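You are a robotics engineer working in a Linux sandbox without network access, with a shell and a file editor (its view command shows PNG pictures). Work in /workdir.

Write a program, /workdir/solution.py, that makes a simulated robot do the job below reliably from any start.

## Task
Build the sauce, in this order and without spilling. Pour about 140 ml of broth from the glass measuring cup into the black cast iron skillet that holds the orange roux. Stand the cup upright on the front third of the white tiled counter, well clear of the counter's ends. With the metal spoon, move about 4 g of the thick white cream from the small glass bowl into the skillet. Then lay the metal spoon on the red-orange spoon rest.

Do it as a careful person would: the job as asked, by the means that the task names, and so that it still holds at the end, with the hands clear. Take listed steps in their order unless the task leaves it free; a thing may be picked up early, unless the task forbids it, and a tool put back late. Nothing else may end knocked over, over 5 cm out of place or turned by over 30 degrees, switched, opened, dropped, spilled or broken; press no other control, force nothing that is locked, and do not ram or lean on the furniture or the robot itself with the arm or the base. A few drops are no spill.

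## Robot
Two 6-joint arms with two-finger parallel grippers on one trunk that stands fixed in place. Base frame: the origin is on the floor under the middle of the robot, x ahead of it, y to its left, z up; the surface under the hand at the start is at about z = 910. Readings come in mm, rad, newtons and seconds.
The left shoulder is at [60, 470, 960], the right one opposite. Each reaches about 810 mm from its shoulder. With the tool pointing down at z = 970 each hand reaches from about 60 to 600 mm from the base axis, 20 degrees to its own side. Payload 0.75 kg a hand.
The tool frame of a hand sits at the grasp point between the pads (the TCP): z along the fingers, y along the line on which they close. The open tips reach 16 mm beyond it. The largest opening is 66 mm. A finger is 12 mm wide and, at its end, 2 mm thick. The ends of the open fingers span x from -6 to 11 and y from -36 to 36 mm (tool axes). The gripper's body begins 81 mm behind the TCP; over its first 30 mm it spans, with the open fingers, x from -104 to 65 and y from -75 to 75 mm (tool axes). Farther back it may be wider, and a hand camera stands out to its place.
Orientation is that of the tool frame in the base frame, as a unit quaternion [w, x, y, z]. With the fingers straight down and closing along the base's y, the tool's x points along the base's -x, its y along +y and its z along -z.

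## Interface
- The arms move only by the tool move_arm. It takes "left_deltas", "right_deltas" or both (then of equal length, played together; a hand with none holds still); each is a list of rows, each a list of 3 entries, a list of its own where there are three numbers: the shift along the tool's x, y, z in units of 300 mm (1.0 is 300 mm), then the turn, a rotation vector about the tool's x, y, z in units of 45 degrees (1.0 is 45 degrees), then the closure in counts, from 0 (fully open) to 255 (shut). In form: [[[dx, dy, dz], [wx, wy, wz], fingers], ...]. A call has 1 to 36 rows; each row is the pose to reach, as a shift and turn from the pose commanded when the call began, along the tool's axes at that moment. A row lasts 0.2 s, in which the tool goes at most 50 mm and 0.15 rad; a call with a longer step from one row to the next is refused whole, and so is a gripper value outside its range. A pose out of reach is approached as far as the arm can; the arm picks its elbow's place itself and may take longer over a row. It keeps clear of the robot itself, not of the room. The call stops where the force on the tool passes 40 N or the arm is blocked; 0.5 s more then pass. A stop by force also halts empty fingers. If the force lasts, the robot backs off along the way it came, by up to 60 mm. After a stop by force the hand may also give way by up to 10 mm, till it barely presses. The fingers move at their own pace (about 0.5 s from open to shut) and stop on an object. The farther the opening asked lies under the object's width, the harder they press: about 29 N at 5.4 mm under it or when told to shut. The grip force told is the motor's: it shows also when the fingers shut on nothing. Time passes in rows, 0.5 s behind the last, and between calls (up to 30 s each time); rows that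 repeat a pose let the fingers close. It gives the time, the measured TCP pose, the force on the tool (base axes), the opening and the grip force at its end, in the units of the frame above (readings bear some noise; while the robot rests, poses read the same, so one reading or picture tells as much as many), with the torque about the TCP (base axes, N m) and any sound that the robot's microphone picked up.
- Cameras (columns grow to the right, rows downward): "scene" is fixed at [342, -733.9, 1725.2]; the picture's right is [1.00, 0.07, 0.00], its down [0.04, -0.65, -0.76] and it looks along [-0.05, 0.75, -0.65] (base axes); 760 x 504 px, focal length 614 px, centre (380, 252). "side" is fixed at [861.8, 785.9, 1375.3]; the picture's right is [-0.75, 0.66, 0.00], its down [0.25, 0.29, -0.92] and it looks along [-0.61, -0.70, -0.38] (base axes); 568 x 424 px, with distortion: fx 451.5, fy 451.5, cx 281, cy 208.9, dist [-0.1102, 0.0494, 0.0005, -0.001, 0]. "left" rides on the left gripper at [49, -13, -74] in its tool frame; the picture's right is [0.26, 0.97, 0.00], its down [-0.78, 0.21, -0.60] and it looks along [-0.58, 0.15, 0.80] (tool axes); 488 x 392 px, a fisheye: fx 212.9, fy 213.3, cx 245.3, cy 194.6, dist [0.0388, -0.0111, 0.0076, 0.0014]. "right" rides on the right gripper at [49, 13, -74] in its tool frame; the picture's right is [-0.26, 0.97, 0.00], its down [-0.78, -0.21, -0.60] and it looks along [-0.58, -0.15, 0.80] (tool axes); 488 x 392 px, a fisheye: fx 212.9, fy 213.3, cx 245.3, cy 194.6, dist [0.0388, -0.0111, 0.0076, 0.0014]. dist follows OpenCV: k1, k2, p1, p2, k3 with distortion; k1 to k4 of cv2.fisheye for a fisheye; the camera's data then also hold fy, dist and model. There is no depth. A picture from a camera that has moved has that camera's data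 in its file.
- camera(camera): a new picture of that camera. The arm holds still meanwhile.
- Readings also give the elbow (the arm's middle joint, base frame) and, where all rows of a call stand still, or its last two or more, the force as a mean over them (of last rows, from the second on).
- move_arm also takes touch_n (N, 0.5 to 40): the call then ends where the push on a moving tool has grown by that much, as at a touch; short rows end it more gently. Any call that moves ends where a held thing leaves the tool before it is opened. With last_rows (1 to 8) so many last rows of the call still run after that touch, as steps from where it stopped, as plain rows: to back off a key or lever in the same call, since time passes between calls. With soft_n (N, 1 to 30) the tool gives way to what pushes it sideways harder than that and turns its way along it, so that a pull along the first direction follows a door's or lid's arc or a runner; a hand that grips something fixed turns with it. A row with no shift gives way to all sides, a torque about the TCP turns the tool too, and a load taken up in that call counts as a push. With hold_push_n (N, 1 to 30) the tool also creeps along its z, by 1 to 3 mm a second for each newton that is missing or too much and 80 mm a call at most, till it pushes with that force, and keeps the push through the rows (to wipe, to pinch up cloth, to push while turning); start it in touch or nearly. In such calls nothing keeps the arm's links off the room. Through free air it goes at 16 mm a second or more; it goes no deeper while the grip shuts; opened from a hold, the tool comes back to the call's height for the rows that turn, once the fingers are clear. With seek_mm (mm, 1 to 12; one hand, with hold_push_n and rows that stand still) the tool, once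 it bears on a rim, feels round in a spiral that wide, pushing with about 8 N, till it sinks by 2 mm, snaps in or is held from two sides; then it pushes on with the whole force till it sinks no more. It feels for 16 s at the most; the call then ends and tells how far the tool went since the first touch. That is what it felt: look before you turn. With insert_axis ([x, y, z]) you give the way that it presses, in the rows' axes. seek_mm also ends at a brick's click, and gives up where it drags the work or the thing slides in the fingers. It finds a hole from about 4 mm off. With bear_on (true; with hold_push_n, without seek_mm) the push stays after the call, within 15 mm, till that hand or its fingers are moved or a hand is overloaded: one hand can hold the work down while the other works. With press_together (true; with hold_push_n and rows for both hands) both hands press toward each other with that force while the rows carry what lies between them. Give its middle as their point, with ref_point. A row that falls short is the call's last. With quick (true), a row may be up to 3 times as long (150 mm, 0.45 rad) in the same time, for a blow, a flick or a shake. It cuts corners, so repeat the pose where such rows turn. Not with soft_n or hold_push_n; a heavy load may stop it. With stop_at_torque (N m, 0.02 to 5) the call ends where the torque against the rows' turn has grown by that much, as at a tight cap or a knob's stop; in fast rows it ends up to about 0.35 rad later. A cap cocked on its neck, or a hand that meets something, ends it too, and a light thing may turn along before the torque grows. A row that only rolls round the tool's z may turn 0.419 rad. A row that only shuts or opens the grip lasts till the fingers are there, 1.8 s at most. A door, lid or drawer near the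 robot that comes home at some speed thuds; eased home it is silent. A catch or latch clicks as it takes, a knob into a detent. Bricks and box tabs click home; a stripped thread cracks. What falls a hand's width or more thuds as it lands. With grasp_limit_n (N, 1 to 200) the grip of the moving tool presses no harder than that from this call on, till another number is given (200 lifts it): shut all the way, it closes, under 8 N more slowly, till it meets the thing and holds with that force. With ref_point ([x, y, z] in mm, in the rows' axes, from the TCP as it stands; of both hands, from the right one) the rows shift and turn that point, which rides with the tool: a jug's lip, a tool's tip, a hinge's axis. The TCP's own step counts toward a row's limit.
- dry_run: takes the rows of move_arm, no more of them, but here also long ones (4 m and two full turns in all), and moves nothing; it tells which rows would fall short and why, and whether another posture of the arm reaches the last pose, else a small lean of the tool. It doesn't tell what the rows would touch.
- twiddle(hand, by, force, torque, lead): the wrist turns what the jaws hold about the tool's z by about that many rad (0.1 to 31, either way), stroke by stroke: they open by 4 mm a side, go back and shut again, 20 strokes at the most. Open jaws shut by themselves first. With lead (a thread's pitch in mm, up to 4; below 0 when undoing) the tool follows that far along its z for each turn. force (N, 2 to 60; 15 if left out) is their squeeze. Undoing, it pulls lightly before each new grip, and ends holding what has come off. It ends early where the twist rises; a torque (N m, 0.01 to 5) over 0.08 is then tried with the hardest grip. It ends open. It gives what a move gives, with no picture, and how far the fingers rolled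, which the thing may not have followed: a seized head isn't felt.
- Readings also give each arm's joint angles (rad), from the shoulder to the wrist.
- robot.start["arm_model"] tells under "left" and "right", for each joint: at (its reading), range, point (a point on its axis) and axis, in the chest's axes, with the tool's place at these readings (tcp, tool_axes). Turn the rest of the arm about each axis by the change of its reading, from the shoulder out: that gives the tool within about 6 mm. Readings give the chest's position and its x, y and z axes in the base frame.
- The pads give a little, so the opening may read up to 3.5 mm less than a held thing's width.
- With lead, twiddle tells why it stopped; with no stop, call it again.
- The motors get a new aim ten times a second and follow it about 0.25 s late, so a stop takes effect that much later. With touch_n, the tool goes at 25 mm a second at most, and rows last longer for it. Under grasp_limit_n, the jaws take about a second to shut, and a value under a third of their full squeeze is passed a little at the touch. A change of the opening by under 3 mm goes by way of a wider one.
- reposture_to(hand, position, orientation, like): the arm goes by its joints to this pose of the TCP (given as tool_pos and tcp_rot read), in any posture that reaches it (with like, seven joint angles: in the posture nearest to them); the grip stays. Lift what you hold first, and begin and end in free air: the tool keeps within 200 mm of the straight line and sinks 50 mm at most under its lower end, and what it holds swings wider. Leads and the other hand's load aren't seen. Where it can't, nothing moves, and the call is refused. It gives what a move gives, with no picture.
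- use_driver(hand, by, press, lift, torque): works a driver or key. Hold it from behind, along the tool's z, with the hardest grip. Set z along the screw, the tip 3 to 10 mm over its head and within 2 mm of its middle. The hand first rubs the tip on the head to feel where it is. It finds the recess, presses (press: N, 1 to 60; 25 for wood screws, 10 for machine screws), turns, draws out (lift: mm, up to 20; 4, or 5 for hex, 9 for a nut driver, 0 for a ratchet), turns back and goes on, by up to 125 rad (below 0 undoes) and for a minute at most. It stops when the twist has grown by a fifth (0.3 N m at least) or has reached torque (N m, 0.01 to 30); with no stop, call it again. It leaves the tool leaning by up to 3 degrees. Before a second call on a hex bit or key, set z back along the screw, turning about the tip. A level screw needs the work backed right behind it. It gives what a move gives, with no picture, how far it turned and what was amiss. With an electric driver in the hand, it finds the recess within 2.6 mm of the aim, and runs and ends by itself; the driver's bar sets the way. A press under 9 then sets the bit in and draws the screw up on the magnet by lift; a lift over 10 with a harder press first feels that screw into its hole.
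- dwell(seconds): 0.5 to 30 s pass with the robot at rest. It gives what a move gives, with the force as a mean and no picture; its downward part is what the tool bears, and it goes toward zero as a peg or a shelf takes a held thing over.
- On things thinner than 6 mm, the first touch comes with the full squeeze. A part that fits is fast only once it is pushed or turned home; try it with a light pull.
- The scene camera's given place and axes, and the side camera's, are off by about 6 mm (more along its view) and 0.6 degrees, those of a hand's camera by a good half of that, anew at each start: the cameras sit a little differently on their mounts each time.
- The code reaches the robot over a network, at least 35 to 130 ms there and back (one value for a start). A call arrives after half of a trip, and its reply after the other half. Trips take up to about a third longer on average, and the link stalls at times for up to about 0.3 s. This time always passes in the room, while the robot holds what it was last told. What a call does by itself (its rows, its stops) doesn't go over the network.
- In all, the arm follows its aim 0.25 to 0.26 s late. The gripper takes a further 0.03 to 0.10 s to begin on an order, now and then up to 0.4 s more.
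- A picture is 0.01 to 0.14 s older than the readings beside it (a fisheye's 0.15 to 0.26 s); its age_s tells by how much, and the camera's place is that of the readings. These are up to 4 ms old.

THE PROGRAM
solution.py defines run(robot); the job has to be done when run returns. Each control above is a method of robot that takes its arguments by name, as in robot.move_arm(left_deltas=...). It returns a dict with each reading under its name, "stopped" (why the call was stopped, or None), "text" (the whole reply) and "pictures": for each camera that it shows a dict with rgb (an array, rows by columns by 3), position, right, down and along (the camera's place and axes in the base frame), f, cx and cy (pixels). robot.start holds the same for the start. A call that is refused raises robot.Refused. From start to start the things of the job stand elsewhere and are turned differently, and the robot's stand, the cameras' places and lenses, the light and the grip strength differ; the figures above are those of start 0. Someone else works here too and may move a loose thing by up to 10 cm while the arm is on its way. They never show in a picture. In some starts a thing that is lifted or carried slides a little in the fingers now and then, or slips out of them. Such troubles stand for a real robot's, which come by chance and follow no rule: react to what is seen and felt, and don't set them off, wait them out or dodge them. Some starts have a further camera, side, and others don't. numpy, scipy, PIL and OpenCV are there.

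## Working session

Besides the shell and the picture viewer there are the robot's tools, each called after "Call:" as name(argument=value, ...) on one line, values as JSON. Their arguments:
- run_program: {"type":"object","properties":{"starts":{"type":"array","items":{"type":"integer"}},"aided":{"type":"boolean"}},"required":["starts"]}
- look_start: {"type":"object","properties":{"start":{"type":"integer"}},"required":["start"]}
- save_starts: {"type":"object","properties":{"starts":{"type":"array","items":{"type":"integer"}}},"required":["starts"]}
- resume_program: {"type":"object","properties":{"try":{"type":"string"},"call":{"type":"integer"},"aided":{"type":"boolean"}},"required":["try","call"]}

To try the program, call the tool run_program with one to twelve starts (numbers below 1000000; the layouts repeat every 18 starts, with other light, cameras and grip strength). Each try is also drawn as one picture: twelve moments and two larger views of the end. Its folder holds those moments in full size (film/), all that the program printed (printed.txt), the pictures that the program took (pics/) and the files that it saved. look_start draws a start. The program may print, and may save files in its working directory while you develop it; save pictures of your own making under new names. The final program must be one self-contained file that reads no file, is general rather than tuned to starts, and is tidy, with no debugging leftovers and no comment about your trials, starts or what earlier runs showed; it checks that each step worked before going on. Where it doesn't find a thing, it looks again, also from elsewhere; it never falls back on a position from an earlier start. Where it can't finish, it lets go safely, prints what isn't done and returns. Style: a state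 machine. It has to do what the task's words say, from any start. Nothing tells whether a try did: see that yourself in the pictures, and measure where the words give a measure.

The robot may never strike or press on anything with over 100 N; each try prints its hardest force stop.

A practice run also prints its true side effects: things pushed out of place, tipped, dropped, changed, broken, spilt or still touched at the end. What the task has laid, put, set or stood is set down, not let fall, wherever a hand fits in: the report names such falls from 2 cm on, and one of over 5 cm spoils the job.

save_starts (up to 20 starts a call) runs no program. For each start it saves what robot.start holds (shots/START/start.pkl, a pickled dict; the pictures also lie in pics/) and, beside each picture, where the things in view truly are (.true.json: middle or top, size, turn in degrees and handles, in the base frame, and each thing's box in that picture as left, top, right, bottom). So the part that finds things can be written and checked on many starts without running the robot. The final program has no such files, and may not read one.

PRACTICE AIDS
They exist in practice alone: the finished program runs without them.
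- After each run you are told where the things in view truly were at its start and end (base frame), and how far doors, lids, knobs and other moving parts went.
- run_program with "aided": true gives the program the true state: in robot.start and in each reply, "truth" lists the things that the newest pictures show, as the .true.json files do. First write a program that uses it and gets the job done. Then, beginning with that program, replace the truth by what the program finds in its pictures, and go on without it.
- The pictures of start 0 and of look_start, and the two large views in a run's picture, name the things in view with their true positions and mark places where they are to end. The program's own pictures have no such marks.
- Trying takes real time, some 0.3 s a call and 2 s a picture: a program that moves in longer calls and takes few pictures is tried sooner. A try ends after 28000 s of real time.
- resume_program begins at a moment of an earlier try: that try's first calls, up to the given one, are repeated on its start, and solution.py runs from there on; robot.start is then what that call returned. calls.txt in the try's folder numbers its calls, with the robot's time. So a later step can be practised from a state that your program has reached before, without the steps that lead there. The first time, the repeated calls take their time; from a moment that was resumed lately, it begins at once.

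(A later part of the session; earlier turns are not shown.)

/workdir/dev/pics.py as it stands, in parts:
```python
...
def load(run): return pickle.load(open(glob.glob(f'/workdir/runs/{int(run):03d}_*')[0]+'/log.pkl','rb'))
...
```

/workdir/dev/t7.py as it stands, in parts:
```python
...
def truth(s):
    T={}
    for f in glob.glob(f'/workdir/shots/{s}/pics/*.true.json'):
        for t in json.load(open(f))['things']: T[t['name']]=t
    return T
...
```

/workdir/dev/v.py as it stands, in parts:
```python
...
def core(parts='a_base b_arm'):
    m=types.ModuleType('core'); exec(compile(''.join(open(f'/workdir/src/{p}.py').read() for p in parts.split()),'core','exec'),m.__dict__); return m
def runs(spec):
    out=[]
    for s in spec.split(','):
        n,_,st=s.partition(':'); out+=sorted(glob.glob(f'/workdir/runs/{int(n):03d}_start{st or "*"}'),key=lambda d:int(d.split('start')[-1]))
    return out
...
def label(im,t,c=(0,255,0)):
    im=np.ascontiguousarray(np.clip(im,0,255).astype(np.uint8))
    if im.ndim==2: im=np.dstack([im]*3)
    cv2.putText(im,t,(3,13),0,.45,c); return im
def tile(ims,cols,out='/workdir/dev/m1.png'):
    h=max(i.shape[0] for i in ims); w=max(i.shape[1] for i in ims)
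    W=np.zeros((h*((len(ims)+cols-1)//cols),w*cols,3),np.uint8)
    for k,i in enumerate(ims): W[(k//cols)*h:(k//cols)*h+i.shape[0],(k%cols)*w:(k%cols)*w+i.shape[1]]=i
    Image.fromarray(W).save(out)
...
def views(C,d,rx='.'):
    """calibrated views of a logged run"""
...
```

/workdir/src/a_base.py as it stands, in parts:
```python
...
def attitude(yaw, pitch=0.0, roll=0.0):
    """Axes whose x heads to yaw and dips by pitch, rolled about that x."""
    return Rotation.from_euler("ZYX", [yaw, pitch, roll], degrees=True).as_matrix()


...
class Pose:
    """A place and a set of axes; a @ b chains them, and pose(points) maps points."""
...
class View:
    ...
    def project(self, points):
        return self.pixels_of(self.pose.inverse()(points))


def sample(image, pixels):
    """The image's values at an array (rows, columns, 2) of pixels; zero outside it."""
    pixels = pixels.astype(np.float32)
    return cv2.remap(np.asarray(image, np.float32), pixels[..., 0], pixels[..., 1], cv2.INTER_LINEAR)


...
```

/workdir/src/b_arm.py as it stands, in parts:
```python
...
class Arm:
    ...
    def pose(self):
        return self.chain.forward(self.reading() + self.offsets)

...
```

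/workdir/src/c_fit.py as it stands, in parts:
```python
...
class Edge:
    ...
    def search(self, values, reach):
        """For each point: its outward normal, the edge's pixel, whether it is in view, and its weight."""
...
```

```bash
cd /workdir; cat src/z_rec.py src/x1.py dev/v.py dev/fake.py
```

```text
# ================================================================ development wrapper
import pickle as _pickle, time as _time, traceback as _tb
np.set_printoptions(suppress=True, linewidth=220, precision=2)
LOG = []
NOTE = {'tag': ''}
_NAMES = ('measuring cup', 'spoon', 'prep bowl', 'spoon rest', 'cast iron skillet', 'front counter')
TRUTH = {}


class Recorder:
    def __init__(s, robot):
        s._r = robot; s.start = robot.start; s.Refused = robot.Refused; s.n = 0; s.note(robot.start)

    def note(s, r):
        for t in r.get('truth') or []:
            if t['name'] in _NAMES: TRUTH[t['name']] = t

    def __getattr__(s, name):
        def call(**kw):
            t = _time.time(); r = getattr(s._r, name)(**kw); s.n += 1; s.note(r)
            LOG.append(dict(kind=name, n=s.n, kw=kw, wall=_time.time() - t, tag=NOTE['tag'], r=dict(r)))
            if name != 'camera':
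                extra = [l for l in r['text'].split('\n') if not l.startswith(('time', 'left_', 'right_', 'chest', 'left joints', 'right joints'))]
                if extra: print('   #', s.n, extra)
            return r
        return call


_look, _follow, _grip = Arm.look, Arm.follow, Arm.set_grip
def look(s, *a, **k):
    v = _look(s, *a, **k)
    LOG[-1].update(side=s.side, pos=v.pose.pos, rot=v.pose.rot, reading=s.reading(), offsets=s.offsets.copy(), mount=(s.mount.pos.copy(), s.mount.rot.copy()), truth=dict(TRUTH), width=s.width())
    print(f"   [pic {sum(e['kind']=='camera' for e in LOG)-1} call {LOG[-1]['n']} {s.side} {NOTE['tag']}]")
    return v
def show(s):
    p, g = s.pose(), s.goal(); r = s.reply; e = LOG[-1]
    e.update(side=s.side, pos=p.pos, rot=p.rot, truth=dict(TRUTH))
    print(f"   #{e['n']} t={r['time']} w{e['wall']:.0f} {s.side[0]} {NOTE['tag']} aim {np.round(g.pos,1)} err {np.round(p.pos-g.pos,1)} rot {np.round(np.degrees(turn_vector(p.rot@g.rot.T)),1)} F {r[s.side+'_force']} w {s.width()} q {np.round(s.aim,2)}")
def follow(s, *a, **k):
    _follow(s, *a, **k); show(s)
def set_grip(s, *a, **k):
    _grip(s, *a, **k); show(s)
Arm.look, Arm.follow, Arm.set_grip = look, follow, set_grip
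_run = run
def run(robot):
    t = _time.time()
    try:
        _run(Recorder(robot))
    except Exception:
        print(_tb.format_exc())
    finally:
        _pickle.dump(LOG, open('log.pkl', 'wb')); print('wall', round(_time.time() - t), 'began', _time.strftime('%H:%M:%S', _time.gmtime(t)))
SURVEY = {
 "right": [((330, -400, 1150), 10, 88, 0), ((330, -150, 1150), 35, 95, 60), ((260, -230, 1120), -10, 65, 0), ((330, -120, 1130), 100, 70, 150), ((340, -300, 1150), 20, 90, -100)],
 "left": [((330, 440, 1150), -10, 88, 0), ((330, 200, 1150), -35, 95, -60), ((260, 300, 1120), 10, 65, 0), ((330, 250, 1130), -100, 70, -150), ((340, 380, 1150), -20, 90, 100)],
}
def tag(t): NOTE['tag'] = t
def run(robot):
    R, L = Arm(robot, 'right'), Arm(robot, 'left')
    def park(a): a.swing(Pose([280, 470 * (1 if a.side == 'left' else -1), 1160], tool_axes(0, 90)))
    tag('park'); park(L)
    for a in (R, L):
        views, qs = [], []; tag('survey')
        for p, y, d, r in SURVEY[a.side]:
            a.swing(Pose(p, tool_axes(y, d, r))); views.append(a.look()); qs.append(a.reading())
        a.calibrate(views, qs); print('offsets', np.degrees(a.offsets))
        if a is R: park(R)
    park(L)
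    def cup():
        t = TRUTH['measuring cup']; y = t['yaw'] + 180
        c = Pose(np.r_[t['centre'][:2], 910] + 8 * heading(y), attitude(y))
        for d in range(0, 30, 2):
            p = Pose.placing([-55, 0, 0], c([-55, 0, 0]), attitude(y + d))
            qs = [R.solve(p @ G @ Pose([0, 0, -z]), 0.08) for z in (0, 95)]
            if all(q is not None and q[5] > 0 for q in qs): print('   dev', d); return p
    def inhand(a, name):
        t = TRUTH[name]; p = a.pose(); print('   INHAND', name, NOTE['tag'], np.round(p.inverse()(t['centre']), 1), 'tilt', t['tilt'], 'yaw', t['yaw'], 'foot', t['foot_top_z'], 'toolpitch', round(np.degrees(np.arcsin(-p.rot[2, 2])), 1), 'w', a.width())
    G = Pose.placing([0, 0, 16], [-34, 0, 33], tool_axes(0, 57, 180))
    c = cup(); tag('cuptop')
    R.swing(c @ Pose.placing([49, 13, -74], [-10, 0, 250], tool_axes(10, 85, 180))); R.look()
    c = cup(); tag('cupfar'); R.go(c @ G @ Pose([-15, 0, -95])); R.settle(); R.look()
    c = cup(); tag('cuppre'); R.grip = 110; R.go(c @ G @ Pose([0, 0, -50])); R.settle(); R.look()
    c = cup(); tag('cupat'); R.go(c @ G, step=12, learn=False); R.set_grip(SHUT, 5); R.look(); inhand(R, 'measuring cup')
    tag('cuplift'); R.go((c @ G).shifted(20 * UP), step=10); inhand(R, 'measuring cup'); R.look()
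    R.go((c @ G).shifted(80 * UP), step=20); inhand(R, 'measuring cup')
    pan = np.r_[TRUTH['cast iron skillet']['centre'][:2], 910] + [47, 47, 0]
    lip = [56, 0, 96]; y = bearing(pan - R.chain.shoulder) + 15
    def over(th): return Pose.placing(lip, pan - 15 * heading(y) + UP * (80 + 96 * np.cos(np.radians(th)) - 19 * np.sin(np.radians(th))), attitude(y, th)) @ G
    tag('cupover'); R.go(over(0), step=25); inhand(R, 'measuring cup'); R.look()
    tag('cuptilt'); R.go(over(15), swivel=0.05); inhand(R, 'measuring cup'); R.look()
    robot.dwell(seconds=3); inhand(R, 'measuring cup')
    tag('cupback'); R.go(over(0), swivel=0.05); inhand(R, 'measuring cup')
    R.go((c @ G).shifted(80 * UP), step=25); inhand(R, 'measuring cup')
    R.go((c @ G).shifted(20 * UP), step=20); inhand(R, 'measuring cup'); R.look()
    t = TRUTH['measuring cup']; tag('cupdown')
    R.go(R.goal().shifted(-UP * (t['foot_top_z'][0] - 910 + 4)), step=8, learn=False); inhand(R, 'measuring cup')
    R.set_grip(110); R.go(R.goal() @ Pose([0, 0, -95])); R.grip = 0
    tag('cuptop2'); R.go(c @ Pose.placing([49, 13, -74], [-10, 0, 250], tool_axes(10, 85, 180))); R.look(); park(R)
    def spoon():
        t = TRUTH['spoon']; return Pose(np.r_[t['centre'][:2], 910], attitude(t['yaw']))
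    S = Pose.placing([3, 0, 16], [-12, 0, 4], tool_axes(180, 115))
    def fix(s):
        for d in (0, 4, -4, 8, -8, 12, -12):
            p = Pose(s.pos, attitude(s.yaw + d))
            if all(L.solve((p @ S).shifted(z * UP)) is not None for z in (0, 60, 130)): return p
    s = fix(spoon()); tag('spoonfar'); L.swing((s @ S).shifted(130 * UP)); L.look()
    s = fix(spoon()); tag('spoonpre'); L.grip = 130; L.go((s @ S).shifted(50 * UP)); L.settle(); L.look()
    s = fix(spoon()); tag('spoonat'); L.go((s @ S).shifted(15 * UP)); L.settle(); L.look()
    L.go((s @ S).shifted(-6 * UP), step=6, learn=False); z = L.pose().pos[2] - (s @ S).pos[2]; print('   landed at', z)
    L.go((s @ S).shifted((z + 2) * UP), learn=False); L.set_grip(SHUT, 4); inhand(L, 'spoon')
    tag('spoonlift'); L.go((s @ S).shifted(25 * UP)); inhand(L, 'spoon'); L.look()
    L.go((s @ S).shifted(130 * UP)); inhand(L, 'spoon')
    b = np.r_[TRUTH['prep bowl']['centre'][:2], 910]; y = bearing(b - L.chain.shoulder) + 20; TIP = [94, 0, 10]
    tag('bowlfar'); L.swing(Pose.placing(TIP, b + 60 * heading(y) + 130 * UP, attitude(y, 0)) @ S, 0.5); inhand(L, 'spoon'); L.look()
    tag('bowlpre'); L.go(Pose.placing(TIP, b + 15 * heading(y) + 55 * UP, attitude(y, 30)) @ S); inhand(L, 'spoon'); L.look()
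    tag('tipup'); L.go(Pose.placing(TIP, b + 28 * heading(y) + 140 * UP, attitude(y, -14)) @ S); inhand(L, 'spoon'); L.look()
    t = TRUTH['spoon rest']; r = fix(Pose(np.r_[t['centre'][:2], 910], attitude(t['yaw'] + 90)))
    tag('restfar'); L.swing((r @ S).shifted(130 * UP), 0.5); inhand(L, 'spoon'); L.look()
    tag('restpre'); L.go((r @ S).shifted(50 * UP)); inhand(L, 'spoon'); L.look()
    tag('restat'); L.go((r @ S).shifted(8 * UP), step=10); inhand(L, 'spoon'); L.set_grip(195)
    tag('restend'); L.go((r @ S).shifted(130 * UP)); L.set_grip(0); L.look()
import sys,glob,re,pickle,numpy as np,cv2,types
from PIL import Image
np.set_printoptions(suppress=True,linewidth=220,precision=2)
def core(parts='a_base b_arm'):
    m=types.ModuleType('core'); exec(compile(''.join(open(f'/workdir/src/{p}.py').read() for p in parts.split()),'core','exec'),m.__dict__); return m
def runs(spec):
    out=[]
    for s in spec.split(','):
        n,_,st=s.partition(':'); out+=sorted(glob.glob(f'/workdir/runs/{int(n):03d}_start{st or "*"}'),key=lambda d:int(d.split('start')[-1]))
    return out
def load(d): return pickle.load(open(d+'/log.pkl','rb'))
def pics(d,rx='.'):
    P=[e for e in load(d) if e['kind']=='camera']
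    for i,e in enumerate(P): e['i']=i; e['pic']=e['r']['pictures'][e['kw']['camera']]; e['run']=d.split('/')[-1]
    return [e for e in P if re.search(rx,e['kw']['camera'][0]+':'+e['tag'])]
def label(im,t,c=(0,255,0)):
    im=np.ascontiguousarray(np.clip(im,0,255).astype(np.uint8))
    if im.ndim==2: im=np.dstack([im]*3)
    cv2.putText(im,t,(3,13),0,.45,c); return im
def tile(ims,cols,out='/workdir/dev/m1.png'):
    h=max(i.shape[0] for i in ims); w=max(i.shape[1] for i in ims)
    W=np.zeros((h*((len(ims)+cols-1)//cols),w*cols,3),np.uint8)
    for k,i in enumerate(ims): W[(k//cols)*h:(k//cols)*h+i.shape[0],(k%cols)*w:(k%cols)*w+i.shape[1]]=i
    Image.fromarray(W).save(out)
if __name__=='__main__':
    ims=[]; sc=float(sys.argv[4])
    for d in runs(sys.argv[1]):
        for e in pics(d,sys.argv[2]):
            im=e['pic']['rgb']
            if len(sys.argv)>5: x0,y0,x1,y1=map(int,sys.argv[5:9]); im=im[y0:y1,x0:x1]
            ims.append(label(cv2.resize(im,None,fx=sc,fy=sc,interpolation=cv2.INTER_CUBIC if sc>1 else cv2.INTER_AREA),f"{e['run'].split('start')[-1]}/{e['i']} {e['tag']}"))
    tile(ims,int(sys.argv[3]))
def draw(edges,values,scale=2,box=None,t=''):
    v=edges[0].view; im=cv2.resize(np.clip(v.rgb,0,255).astype(np.uint8),None,fx=scale,fy=scale,interpolation=cv2.INTER_CUBIC)
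    for e in edges:
        n,f,vis,w=e.search(values,2); p=e.pixels(values); near=np.abs(((p-f)*n).sum(1))<1.2
        for a,vi,ww,ne in zip(p,vis,w,near):
            if np.abs(a).max()<2000: cv2.circle(im,tuple(np.round(((a+.5)*scale-.5)*16).astype(int)),16,(0,200,0) if vi and ww>.5 and ne else (0,0,255) if vi else (255,0,255),-1,cv2.LINE_AA,4)
    if box is not None:
        x0,y0,x1,y1=[int(b*scale) for b in box]; im=im[max(y0,0):y1,max(x0,0):x1]
    return label(im,t,(0,160,0))
class _R: pass
def views(C,d,rx='.'):
    """calibrated views of a logged run"""
    import os
    L=load(d); P=pics(d); s=int(d.split('start')[-1])
    r=_R(); r.start=pickle.load(open(d+'/start.pkl','rb')) if os.path.exists(d+'/start.pkl') else pickle.load(open(f'/workdir/shots/{s}/start.pkl','rb'))
    arms={h:C.Arm(r,h) for h in('left','right')}; out=[]
    def mk(e):
        a=arms[e['side']]; a.reply={e['side']+'_width':e['width']}; v=C.View(e['pic'],e['reading']); a.place(v); v.e=e; v.name=f"{s}/{e['i']} {e['tag']}"; v.arm=a; v.truth=e['truth']; return v
    f=d+'/cal.pkl'
    if os.path.exists(f):
        for h,(o,p,R) in pickle.load(open(f,'rb')).items(): arms[h].offsets=o; arms[h].mount=C.Pose(p,R)
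    else:
        for h,a in arms.items():
            S=[mk(e) for e in P if e['side']==h and (e['tag'].lower()=='survey' or ('023_' in d and e['i'] in(10,11,18,19,23,26,28)))]
            if S:
                fm=C.fit_mount; C.fit_mount=lambda V,m:fm([v for v in V if v.e['tag'].lower()=='survey'],m); pl=a.place
                def place(v): a.reply={h+'_width':v.e['width']}; pl(v)
                a.place=place; a.calibrate(S); C.fit_mount=fm; a.place=pl
        pickle.dump({h:(a.offsets,a.mount.pos,a.mount.rot) for h,a in arms.items()},open(f,'wb'))
    return [mk(e) for e in P if re.search(rx,e['side'][0]+':'+e['tag'])]
from lib import *
class Fake:
    """kinematic stand-in to catch errors before a real run"""
    class Refused(Exception): pass
    def __init__(s,n=7):
        s.n=n
        s.start=pickle.load(open(f'/workdir/shots/{n}/start.pkl','rb')); import glob
        T={}
        for f in glob.glob(f'/workdir/shots/{n}/pics/*.true.json'):
            for t in json.load(open(f))['things']: T[t['name']]=t
        s.start['truth']=list(T.values()); s.r=dict(s.start); s.K={h:Kin(s.start,h) for h in('left','right')}; s.r['stopped']=None; s.r['text']='time'; s.r['time']=0
    def move_arm(s,quick=False,**kw):
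        s.r=dict(s.r)
        for h in s.K:
            rows=kw.get(h+'_deltas')
            if not rows: continue
            assert len(rows)<=36
            p0,R0=np.array(s.r[h+'_tool_pos']),quat_R(s.r[h+'_tcp_rot']); q=joints(s.r,h); pp,RR=p0,R0
            for d,w,g in rows:
                p,R=p0+R0@np.array(d)*300,R0@rv(np.array(w)*np.pi/4); k=3 if quick else 1
                assert np.linalg.norm(p-pp)<50*k and np.linalg.norm(logR(R.T@RR))<.15*k,(p-pp,logR(R.T@RR))
                pp,RR=p,R; q,e=s.K[h].ik(p,R,q)
                if e>2e-3: print('FAKE unreachable',p,np.round(q,2))
            s.r[h+'_tool_pos']=p.tolist(); s.r[h+'_tcp_rot']=R_quat(R); s.r[h+'_joint angles']=np.insert(q,2,0).tolist(); n=len(rows)
        s.r['time']=round(s.r['time']+.2*n+.6,1); return s.r
    def dwell(s,seconds): s.r['time']+=seconds; return s.r
    def camera(s,camera): return {'pictures':s.start['pictures'],'truth':s.start['truth']}
if __name__=='__main__':
    import sys; sys.path.insert(0,'/workdir'); os.chdir('/tmp'); import solution; solution.run(Fake(int(sys.argv[1])))
```

```bash
cd /workdir; cat dev/t7.py dev/sp.py; python dev/v.py 23:0 'survey|cuptop|spoonfar|bowlfar|restfar|bowlpre' 4 0.9; ls runs; ls runs/023_start0; cat shots/0/pics/000_scene.true.json | head -c 3000
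```

```text
from lib import *
import glob
def truth(s):
    T={}
    for f in glob.glob(f'/workdir/shots/{s}/pics/*.true.json'):
        for t in json.load(open(f))['things']: T[t['name']]=t
    return T
def spoonR(yaw,tilt,lean=20):
    # spoon pointing to yaw, tip down by tilt
    return toolR(yaw+180,90+lean-tilt)
if __name__=='__main__':
  K=Kin(START,'left'); 
  def sol(p,R):
    best=None
    for q6 in(-2,0,2):
        q,e=K.ik(np.array(p,float),R,[np.arctan2(470-p[1],p[0]-60),0,1.5,0,1.5,q6])
        if best is None or e<best[1]: best=q,e
    return np.round(best[0],2),'' if best[1]<1e-3 else 'FAIL'
  for s in range(18):
    T=truth(s); sp=T['spoon']; re=T['spoon rest']; b=np.array(T['prep bowl']['centre']); sk=np.array(T['cast iron skillet']['centre'])+[47,47,0]
    print(s,sp['centre'][:2],sp['yaw'],*sol(sp['centre'][:2]+[925],spoonR(sp['yaw'],0)),*sol(sp['centre'][:2]+[1000],spoonR(sp['yaw'],0)),re['centre'][:2],re['yaw']+90,*sol(re['centre'][:2]+[990],spoonR(re['yaw']+90,0)))
    for rel in (180,135):
      o=[]
      for c,tl,z in((b,0,975),(b,35,940),(sk,0,1000),(sk,85,970)):
        y=np.degrees(np.arctan2(c[1]-470,c[0]-60))+rel; R=spoonR(y,tl); o+=list(sol(np.r_[c[:2],z]-R@[60,0,35],R))
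      print('     ',rel,*o)
from arm3 import *
import glob
lean=25
G=toolR(180,90+lean); g=np.array([-12,0,4])-G@[3,0,16]
def at(pt,P,yaw,down=0,roll=0):
    F=frame(yaw,down,roll); return np.array(P)+F@(g-pt),F@G
O=np.zeros(3); B=np.array([65,0,0.]); TIP=np.array([94,0,10.]); tp=G.T@(TIP-g); bp=G.T@(B-g)
def revive(robot,log,run,name='L',side='left'):
    L=Arm3(robot,side,log,X7[side]); L.__dict__.update(pickle.load(open(glob.glob(f'/workdir/runs/{run:03d}_*')[0]+f'/{name}.pkl','rb'))); return L
def keep(L,name='L'): pickle.dump({k:v for k,v in L.__dict__.items() if k not in('robot','log','K')},open(name+'.pkl','wb'))
def revive_at(robot,log,run,call,side='left'):
    old=pickle.load(open(glob.glob(f'/workdir/runs/{run:03d}_*')[0]+'/log.pkl','rb'))[:call]
    e=[e for e in old if e['kind']=='move' and e['side']==side][-1]
    L=Arm3(robot,side,log,X7[side]); L.qc=e['qc'].copy(); L.dirn=e['dirn'].copy(); L.grip=255
    L.lag=np.column_stack([[0,.008,-.004,0,.008,0],[.003,.013,.007,.003,.004,.003]]); return L
def spline(keys,n):
    keys=np.array(keys,float); out=[]
    for a,b,k in zip(keys,keys[1:],n): out+=[a+(b-a)*t for t in np.arange(1,k+1)/k]
    return out
002_start0
003_start7
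004_start7
005_start7
006_start7
007_start7
008_start7
009_start7
010_start7
011_start7
012_start7
013_start7
014_start7
015_start7
016_start7
017_start7
018_start7
019_start7
020_start7
021_start7
022_start7
023_start0
023_start16
023_start2
023_start8
cal.pkl
calls.txt
film
film.png
log.pkl
pics
printed.txt
solution.py
{"time_s": 0.0, "things": [{"name": "measuring cup", "centre": [370.0, -210.0, 959.0], "size": [128.0, 99.0, 97.0], "yaw": -135.0, "tilt": 0, "foot_top_z": [910.0, 1007.0], "handles": [[329.0, -251.0, 965.0]], "box": [388, 364, 459, 448]}, {"name": "cast iron skillet", "centre": [315.0, -35.0, 935.0], "size": [386.0, 254.0, 50.0], "yaw": -135.0, "tilt": 0, "foot_top_z": [910.0, 960.0], "handles": [[222.0, -128.0, 951.0]], "box": [310, 258, 487, 373]}, {"name": "front counter", "top": [350.0, -120.0, 910.0], "size": [1240.0, 230.0], "yaw": -90.0}, {"name": "spoon", "centre": [343.0, 369.0, 919.0], "size": [189.0, 39.0, 18.0], "yaw": 171.0, "tilt": 0, "foot_top_z": [910.0, 928.0], "handles": [[369.0, 365.0, 918.0]], "box": [364, 191, 449, 211]}, {"name": "prep bowl", "centre": [380.0, 210.0, 932.0], "size": [114.0, 111.0, 44.0], "yaw": -90.0, "tilt": 0, "foot_top_z": [910.0, 954.0], "box": [394, 218, 452, 261]}, {"name": "spoon rest", "centre": [360.0, 485.0, 917.0], "size": [98.0, 230.0, 14.0], "yaw": -90.0, "tilt": 0, "foot_top_z": [910.0, 924.0], "box": [366, 161, 464, 186]}, {"name": "roasted chilli", "centre": [546.0, -441.0, 938.0], "size": [86.0, 32.0, 20.0], "yaw": -52.0, "tilt": 6, "foot_top_z": [925.0, 950.0]}, {"name": "roasted chilli", "centre": [543.0, -546.0, 938.0], "size": [91.0, 34.0, 22.0], "yaw": 50.0, "tilt": 6, "foot_top_z": [925.0, 952.0]}, {"name": "roasted chilli", "centre": [616.0, -461.0, 939.0], "size": [92.0, 35.0, 22.0], "yaw":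 -110.0, "tilt": 6, "foot_top_z": [925.0, 952.0]}, {"name": "roasted chilli", "centre": [609.0, -575.0, 938.0], "size": [88.0, 33.0, 21.0], "yaw": 125.0, "tilt": 6, "foot_top_z": [925.0, 951.0]}, {"name": "wooden board", "centre": [615.0, -565.0, 919.0], "size": [340.0, 230.0, 18.0], "yaw": -89.0, "tilt": 0, "foot_top_z": [910.0, 928.0]}, {"name": "roasted chilli", "centre": [684.0, -439.0, 936.0], "size": [77.0, 28.0, 17.0], "yaw": -78.0, "tilt": 6, "foot_top_z": [926.0, 947.0]}, {"name": "roasted chilli", "centre": [678.0, -562.0, 937.0], "size": [78.0, 28.0, 18.0], "yaw": 68.0, "tilt": 6, "foot_top_z": [926.0, 948.0]}]}
```

View /workdir/dev/m1.png

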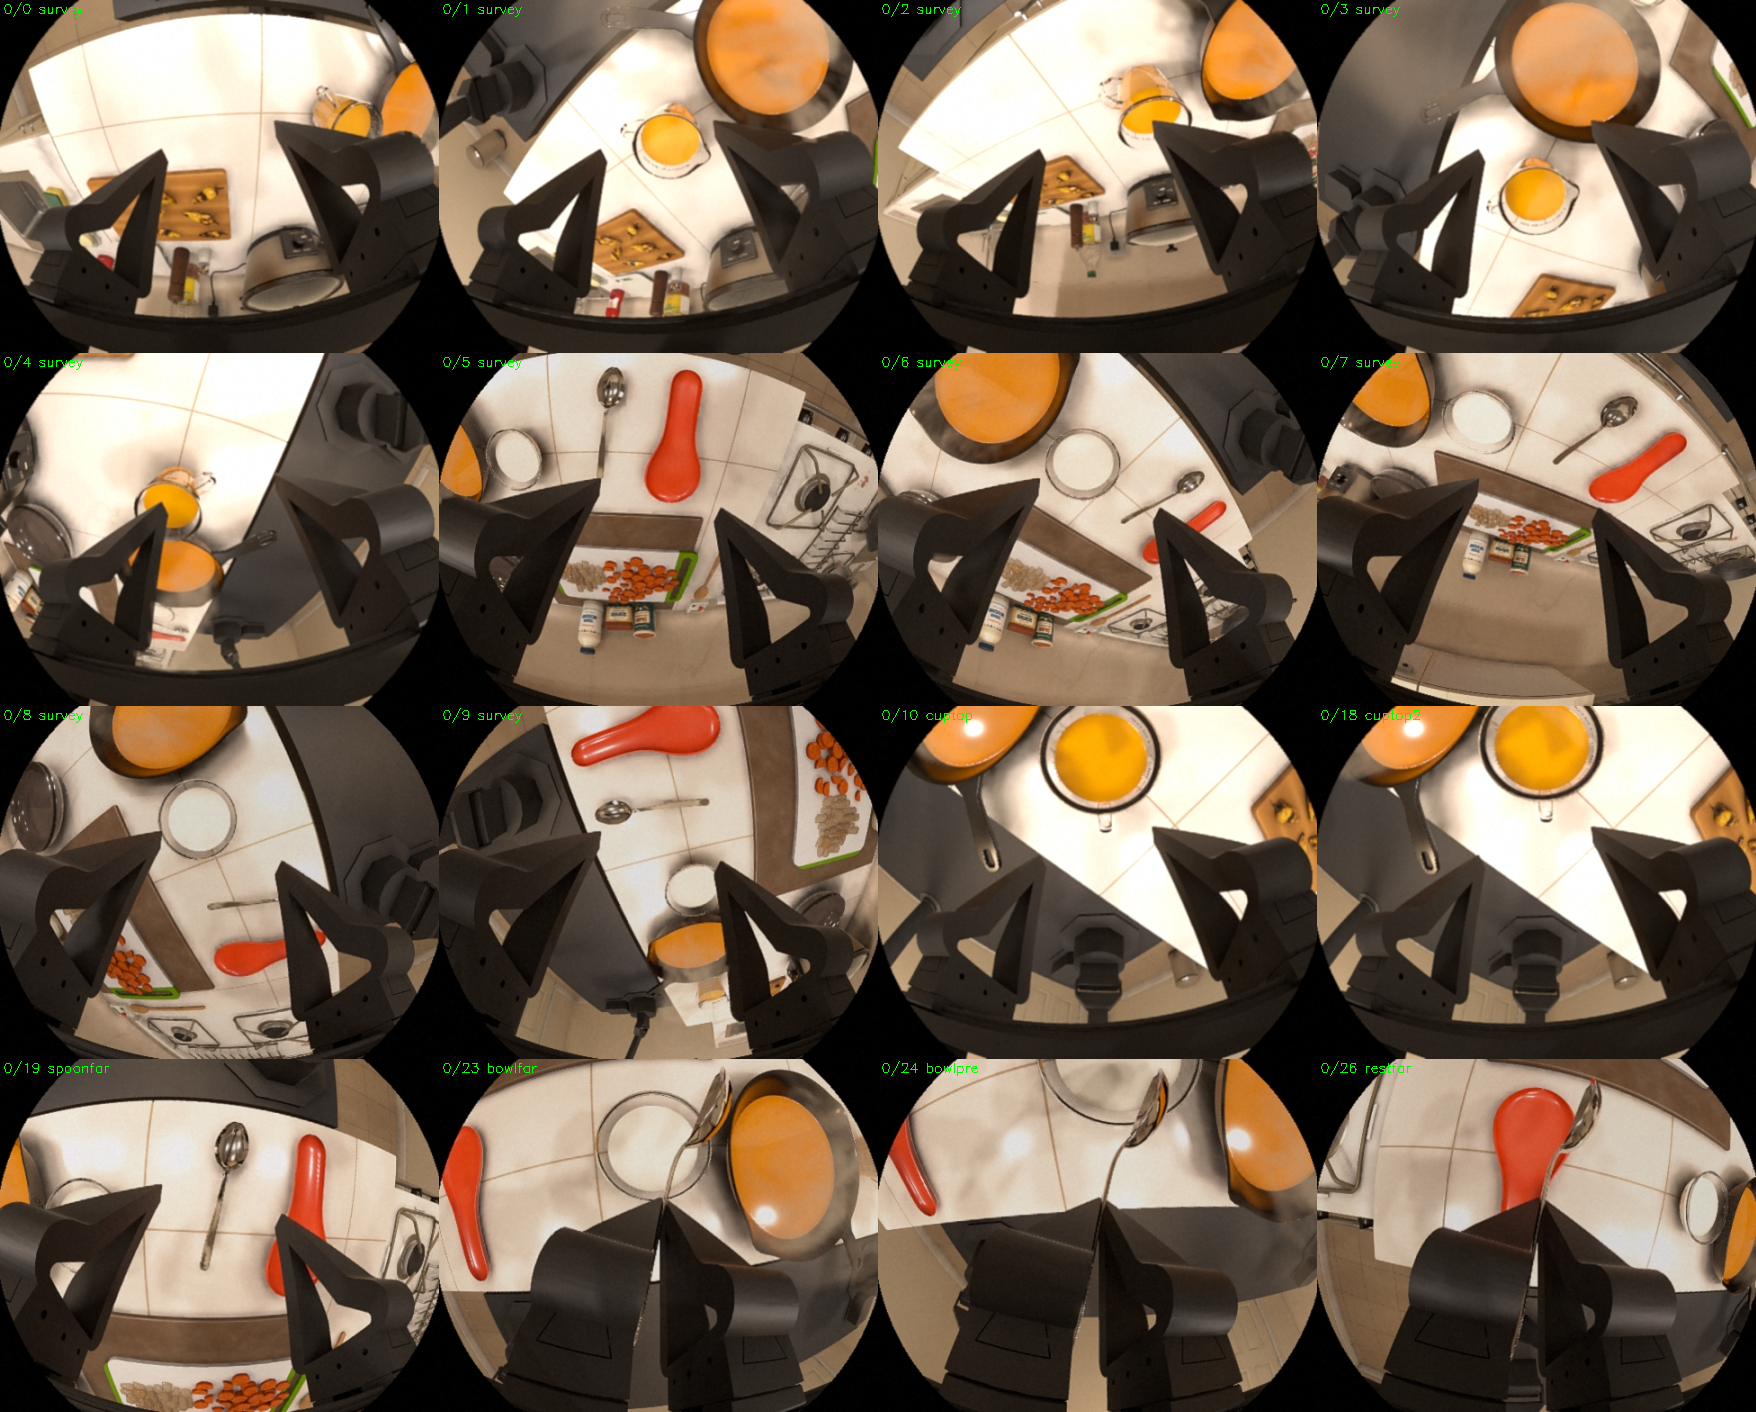

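```bash
cd /workdir/dev; cat > t11.py <<'E'
from t7 import *
for s in range(18):
    T=truth(s)
    f=lambda n:(T[n].get('centre') or T[n].get('top'))[:2]+[T[n]['yaw']] if n in T else None
    print(s,'cup',f('measuring cup'),'pan',f('cast iron skillet'),'bowl',f('prep bowl'),'spoon',f('spoon'),'rest',f('spoon rest'),'ctr',f('front counter'))
E
python t11.py; python v.py 23 'spoonpre|spoonat|spoonlift|bowlfar|bowlpre|tipup|restpre' 7 0.55 60 0 430 260
```

```text
0 cup [370.0, -210.0, -135.0] pan [315.0, -35.0, -135.0] bowl [380.0, 210.0, -90.0] spoon [343.0, 369.0, 171.0] rest [360.0, 485.0, -90.0] ctr [350.0, -120.0, -90.0]
1 cup [370.0, -210.0, -135.0] pan [315.0, -35.0, -135.0] bowl [380.0, 210.0, -90.0] spoon [368.0, 381.0, -3.0] rest [373.0, 498.0, 90.0] ctr [350.0, -120.0, -90.0]
2 cup [370.0, -160.0, -135.0] pan [315.0, 15.0, -135.0] bowl [380.0, 260.0, -90.0] spoon [340.0, 390.0, -90.0] rest [423.0, 471.0, -1.0] ctr [350.0, -70.0, -90.0]
3 cup [420.0, -260.0, -135.0] pan [365.0, -85.0, -135.0] bowl [430.0, 160.0, -90.0] spoon [447.0, 331.0, -166.0] rest [410.0, 435.0, -90.0] ctr [400.0, -170.0, -90.0]
4 cup [370.0, -210.0, -135.0] pan [315.0, -35.0, -135.0] bowl [380.0, 210.0, -90.0] spoon [297.0, 334.0, 4.0] rest [385.0, 520.0, 137.0] ctr [350.0, -120.0, -90.0]
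5 cup [370.0, -310.0, -135.0] pan [315.0, -135.0, -135.0] bowl [380.0, 110.0, -90.0] spoon [346.0, 224.0, 4.0] rest [308.0, 370.0, 82.0] ctr [350.0, -220.0, -90.0]
6 cup [370.0, -260.0, -135.0] pan [315.0, -85.0, -135.0] bowl [380.0, 160.0, -90.0] spoon [395.0, 320.0, -15.0] rest [360.0, 435.0, -90.0] ctr [350.0, -170.0, -90.0]
7 cup [370.0, -210.0, -135.0] pan [315.0, -35.0, -135.0] bowl [380.0, 210.0, -90.0] spoon [365.0, 367.0, 167.0] rest [360.0, 485.0, -90.0] ctr [350.0, -120.0, -90.0]
8 cup [370.0, -210.0, -135.0] pan [315.0, -35.0, -135.0] bowl [399.0, 310.0, -18.0] spoon [255.0, 311.0, 84.0] rest [342.0, 500.0, -89.0] ctr [350.0, -120.0, -90.0]
9 cup [370.0, -160.0, -135.0] pan [315.0, 15.0, -135.0] bowl [380.0, 260.0, -90.0] spoon [319.0, 386.0, -162.0] rest [370.0, 557.0, 128.0] ctr [350.0, -70.0, -90.0]
10 cup [420.0, -260.0, -135.0] pan [365.0, -85.0, -135.0] bowl [430.0, 160.0, -90.0] spoon [370.0, 313.0, 169.0] rest [398.0, 423.0, 87.0] ctr [400.0, -170.0, -90.0]
11 cup [370.0, -160.0, -135.0] pan [315.0, 15.0, -135.0] bowl [380.0, 260.0, -90.0] spoon [404.0, 408.0, 155.0] rest [360.0, 535.0, -90.0] ctr [350.0, -70.0, -90.0]
12 cup [420.0, -160.0, -135.0] pan [365.0, 15.0, -135.0] bowl [430.0, 260.0, -90.0] spoon [386.0, 420.0, 165.0] rest [410.0, 535.0, -90.0] ctr [400.0, -70.0, -90.0]
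13 cup [420.0, -210.0, -135.0] pan [365.0, -35.0, -135.0] bowl [430.0, 210.0, -90.0] spoon [425.0, 351.0, 147.0] rest [410.0, 485.0, -90.0] ctr [400.0, -120.0, -90.0]
14 cup [420.0, -210.0, -135.0] pan [365.0, -35.0, -135.0] bowl [430.0, 210.0, -90.0] spoon [443.0, 355.0, -23.0] rest [410.0, 485.0, -90.0] ctr [400.0, -120.0, -90.0]
15 cup [370.0, -210.0, -135.0] pan [315.0, -35.0, -135.0] bowl [380.0, 210.0, -90.0] spoon [375.0, 319.0, 6.0] rest [378.0, 474.0, 90.0] ctr [350.0, -120.0, -90.0]
16 cup [420.0, -360.0, -135.0] pan [365.0, -185.0, -135.0] bowl [430.0, 60.0, -90.0] spoon [364.0, 165.0, -7.0] rest [410.0, 335.0, -90.0] ctr [400.0, -270.0, -90.0]
17 cup [370.0, -310.0, -135.0] pan [315.0, -135.0, -135.0] bowl [380.0, 110.0, -90.0] spoon [314.0, 255.0, -176.0] rest [315.0, 360.0, -99.0] ctr [350.0, -220.0, -90.0]
```

View /workdir/dev/m1.png

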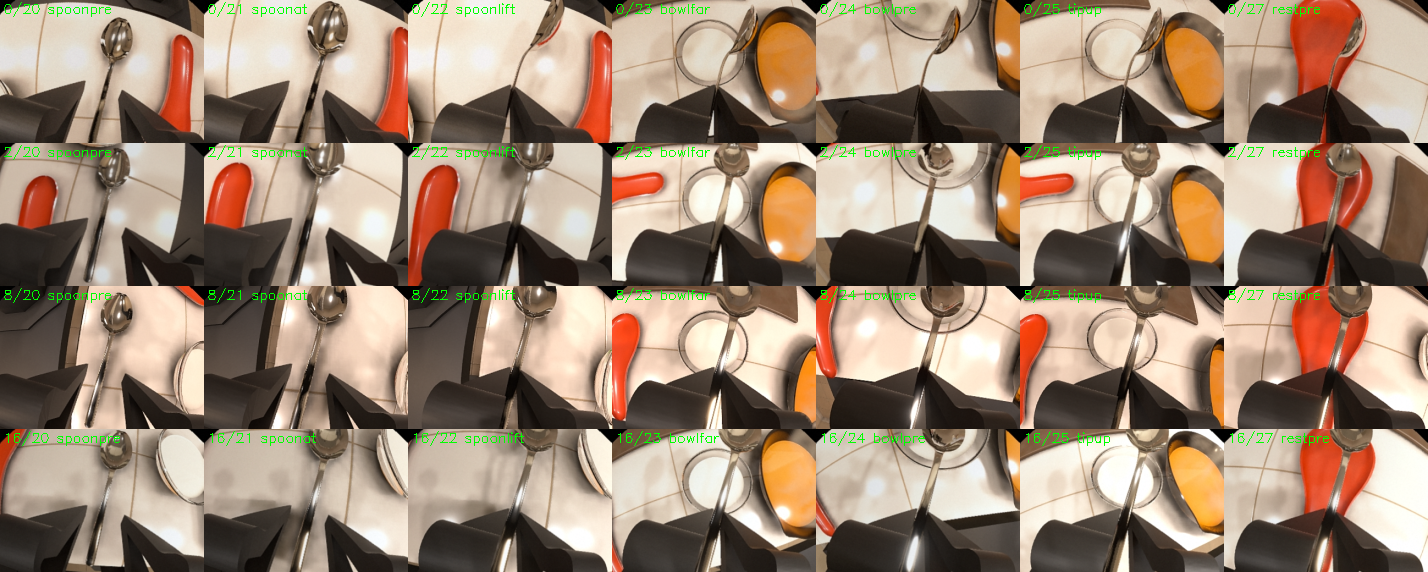

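```bash
cd /workdir/dev; cat pics.py; python - <<'E'
import pickle,glob
for n in (13,15,16,17,18,19,20,21,22):
    d=glob.glob(f'/workdir/runs/{n:03d}_*')[0]
    try: L=pickle.load(open(d+'/log.pkl','rb'))
    except Exception as e: print(n,e); continue
    print(n,[(i,e.get('tag')) for i,e in enumerate(L) if e['kind']!='move'], [k for k in L[0]])
E
tail -n 60 /workdir/runs/022_start7/solution.py
```

```text
import sys; sys.path.insert(0,'/workdir/dev')
from manh import *
import glob,re
def load(run): return pickle.load(open(glob.glob(f'/workdir/runs/{int(run):03d}_*')[0]+'/log.pkl','rb'))
if __name__=='__main__':
    # run cam tagregex cols scale [x0 y0 x1 y1]
    log=load(sys.argv[1]); ims=[]; sc=float(sys.argv[5])
    for i,e in enumerate([e for e in log if e['kind']=='pic']):
        if e['cam']==sys.argv[2] and re.search(sys.argv[3],e['tag']):
            im=e['pic']['rgb']
            if len(sys.argv)>6: x0,y0,x1,y1=map(int,sys.argv[6:10]); im=im[y0:y1,x0:x1]
            im=cv2.resize(im,None,fx=sc,fy=sc,interpolation=cv2.INTER_CUBIC if sc>1 else cv2.INTER_AREA); cv2.putText(im,f"{i} {e['tag']}",(3,13),0,.45,(0,255,0)); ims.append(im)
    tile(ims,int(sys.argv[4]),'/workdir/dev/m1.png')
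13 [(1, 'clean'), (3, '1dip'), (4, '1held'), (6, '1out'), (8, '2dip'), (10, '2up'), (12, '2out'), (14, '3dip'), (16, '3out'), (18, '4out')] ['kind', 'side', 'qc', 'rows', 'q', 'dirn', 'wall', 'r']
15 [(11, 'pre'), (13, 'out'), (16, 'carried'), (18, 'r50'), (20, 'r100'), (21, 'r100b'), (23, 'end')] ['kind', 'side', 'qc', 'rows', 'q', 'dirn', 'wall', 'r']
16 [(3, 'deep'), (5, 'deep slow'), (7, 'shallow'), (9, 'shallow quick')] ['kind', 'side', 'qc', 'rows', 'q', 'dirn', 'wall', 'r']
17 [(2, 'dip'), (4, 'out'), (5, 'later')] ['kind', 'side', 'qc', 'rows', 'q', 'dirn', 'wall', 'r']
18 [(3, 'dip'), (5, 'out'), (6, 'later')] ['kind', 'side', 'qc', 'rows', 'q', 'dirn', 'wall', 'r']
19 [(2, 'dip'), (4, 'out'), (5, 'later')] ['kind', 'side', 'qc', 'rows', 'q', 'dirn', 'wall', 'r']
20 [(1, 'tipup'), (3, 'carried'), (5, 'r35'), (7, 'r60'), (9, 'r90'), (10, 'r90 later'), (12, 'end')] ['kind', 'side', 'qc', 'rows', 'q', 'dirn', 'wall', 'r']
21 [Errno 2] No such file or directory: '/workdir/runs/021_start7/log.pkl'
22 [(5, '0'), (6, '0'), (7, '1'), (8, '1'), (9, '3'), (10, '3'), (11, '7'), (12, '7'), (14, 'tipup'), (15, 'tipup')] ['kind', 'side', 'qc', 'rows', 'q', 'dirn', 'wall', 'r']
import sys,time,os; sys.path.insert(0,'/workdir/dev')
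from sp import *
def run(robot):
    log=[]; t0=time.time(); z=12
    try:
        L=revive_at(robot,log,10,11); A=Arm3(robot,'right',log,X7['right'])
        b0=np.array([380,210,910.]); b=b0.copy(); y=-15; d=heading(y); n=heading(y+90)
        T=lambda u,z,dn,v=0,roll=0: at(TIP,b+d*u+n*v+[0,0,z],y,dn,roll)
        def seq(keys,n,**kw):
            L.path([T(*k) for k in spline(keys,n)],quiet=True,**kw); e=log[-1]; s=thing(L.r,'spoon'); bw=thing(L.r,'prep bowl')
            a=np.radians(s['tilt']); c=np.array(s['centre'])-b0
            print(keys[-1],'cost',round(e['wall']/(len(e['rows'])*.2+.5),1),'tip u,z',round(c@d+94*np.cos(a)+np.sin(a),1),round(c[2]-94*np.sin(a)+np.cos(a),1),s['tilt'],bw['centre'],bw['yaw'],L.r['left_width'])
        def look(tag): A.snap(tag=tag); L.snap(tag=tag)
        A.swing([405,120,1075],toolR(100,12,180))
        L.go(*T(15,42,30),about=tp); L.settle()
        s=thing(L.r,'spoon'); p,R=L.pose(); F=R@G.T; off=np.array(s['centre'])-(p+F@([0,0,9]-g)); print('offset',off,s['tilt']); b=b-off
        OUT=(28,62,-5); UP=(28,130,-5)
        seq([(15,42,30),(18,z,30)],[6],hold=2)
        seq([(18,z,30),(25,z+26,14),OUT,UP],[1,1,3],quick=True,hold=0); look('0')
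        robot.dwell(seconds=1); look('1')
        robot.dwell(seconds=2); look('3')
        robot.dwell(seconds=4); look('7')
        seq([UP,(28,140,-15)],[3],hold=5); look('tipup')
    finally:
        pickle.dump(log,open('log.pkl','wb')); print('wall',time.time()-t0)
```

```bash
cd /workdir/dev; python - <<'E'
from pics import *
ims=[]
for run,rx in ((15,'out|carried'),(16,'.'),(17,'out|later'),(18,'out|later'),(19,'out|later'),(20,'tipup|carried|end'),(22,'.')):
    for i,e in enumerate([e for e in load(run) if e['kind']=='pic']):
        if e['cam']=='left' and re.search(rx,e['tag']):
            im=cv2.resize(e['pic']['rgb'][0:150,200:350],None,fx=2,fy=2,interpolation=cv2.INTER_CUBIC); cv2.putText(im,f"{run}/{i} {e['tag']}",(3,290),0,.5,(0,255,0)); ims.append(im)
tile(ims,5,'/workdir/dev/m1.png')
E
```

```text
(no output)
```

View /workdir/dev/m1.png

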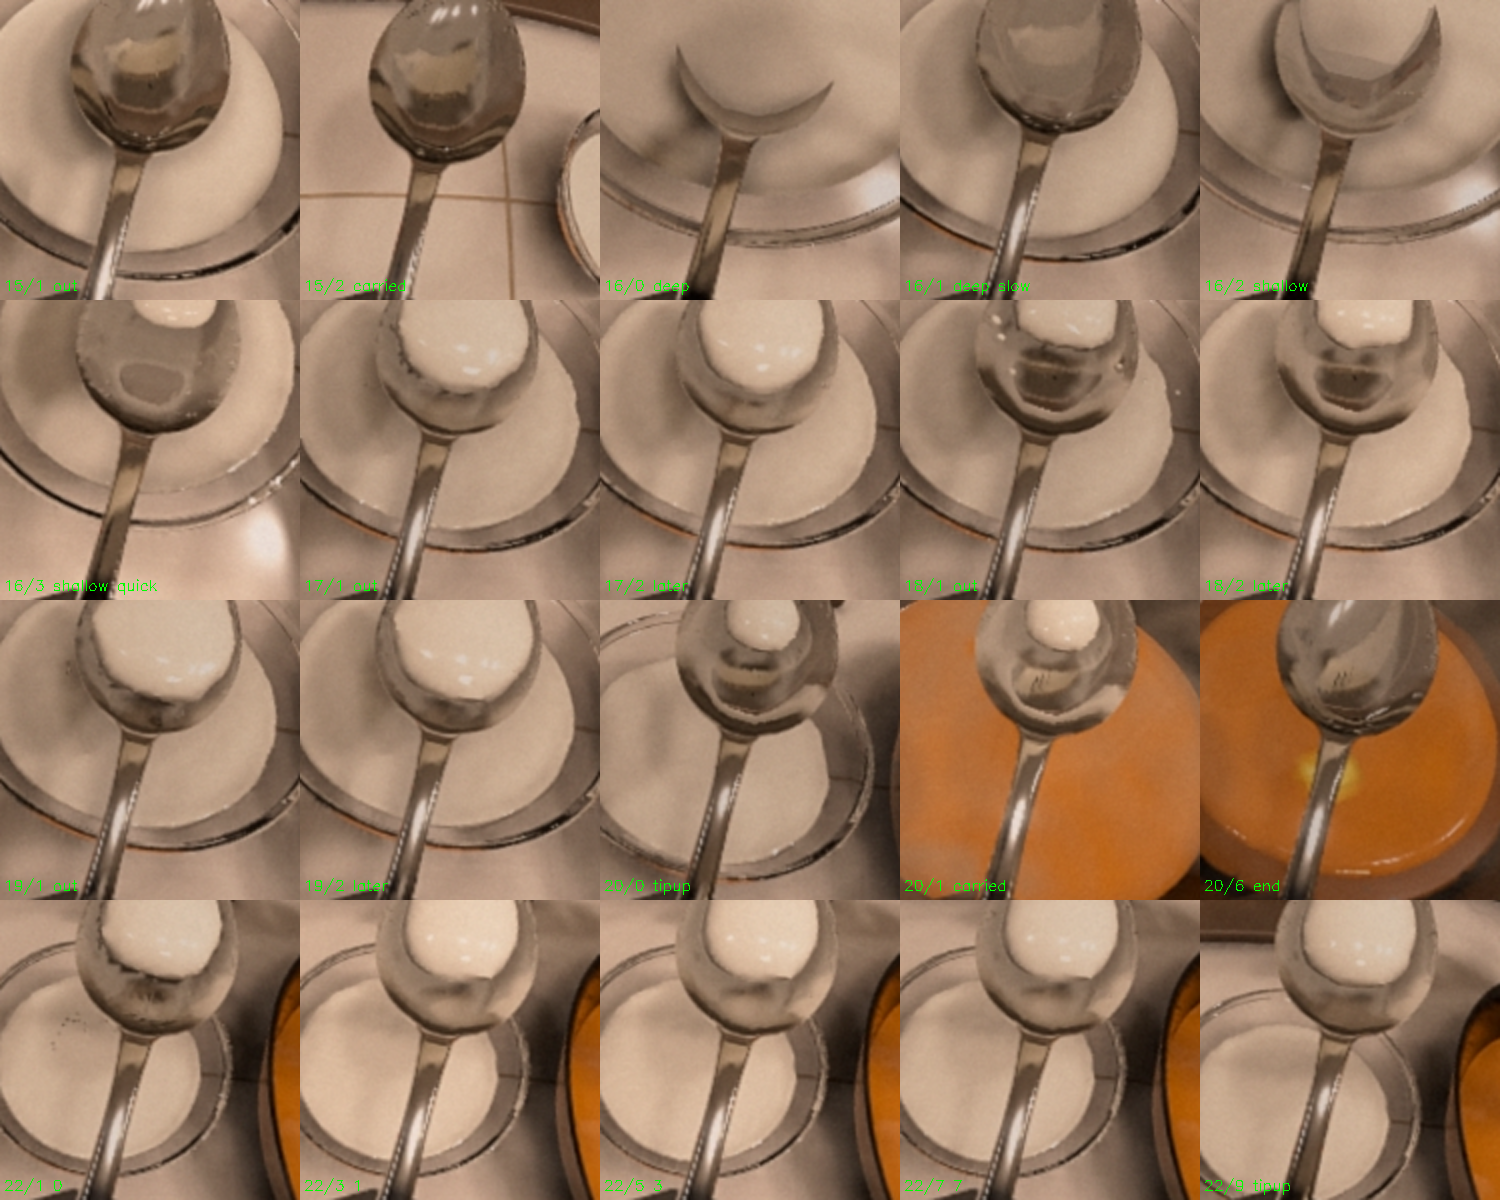

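```bash
cd /workdir/dev; cat > t12.py <<'E'
from v import *
C=core('a_base c_fit b_arm d_cup')
def rect(v,pose,z,half=(130,70),res=0.5):
    x,y=np.meshgrid(np.arange(-half[0],half[0],res),-np.arange(-half[1],half[1],res))
    px=v.project(pose(np.dstack([x,y,np.full(x.shape,z)])))
    im=C.sample(v.rgb,px).copy()
    for k in range(-half[0]//10*10+10,half[0],10): im[::6,int((k+half[0])/res)]=(0,0,255) if k%50 else (0,200,0)
    for k in range(-half[1]//10*10+10,half[1],10): im[int((k+half[1])/res),::6]=(0,0,255) if k%50 else (0,200,0)
    return label(im,v.name)
if __name__=='__main__':
  ims=[]
  for d in runs('23'):
    V=views(C,d,'l:(survey|spoonfar|spoonpre|restend)')
    for v in V:
        if v.e['i'] in(19,20):
            t=v.truth['spoon']; ims.append(rect(v,C.Pose(np.r_[t['centre'][:2],910],C.attitude(t['yaw'])),11))
    v=V[0]; t=v.truth['spoon rest']; ims.append(rect(v,C.Pose(np.r_[t['centre'][:2],910],C.attitude(t['yaw']+90)),13))
  tile(ims,3)
E
python t12.py
```

```text
(no output)
```

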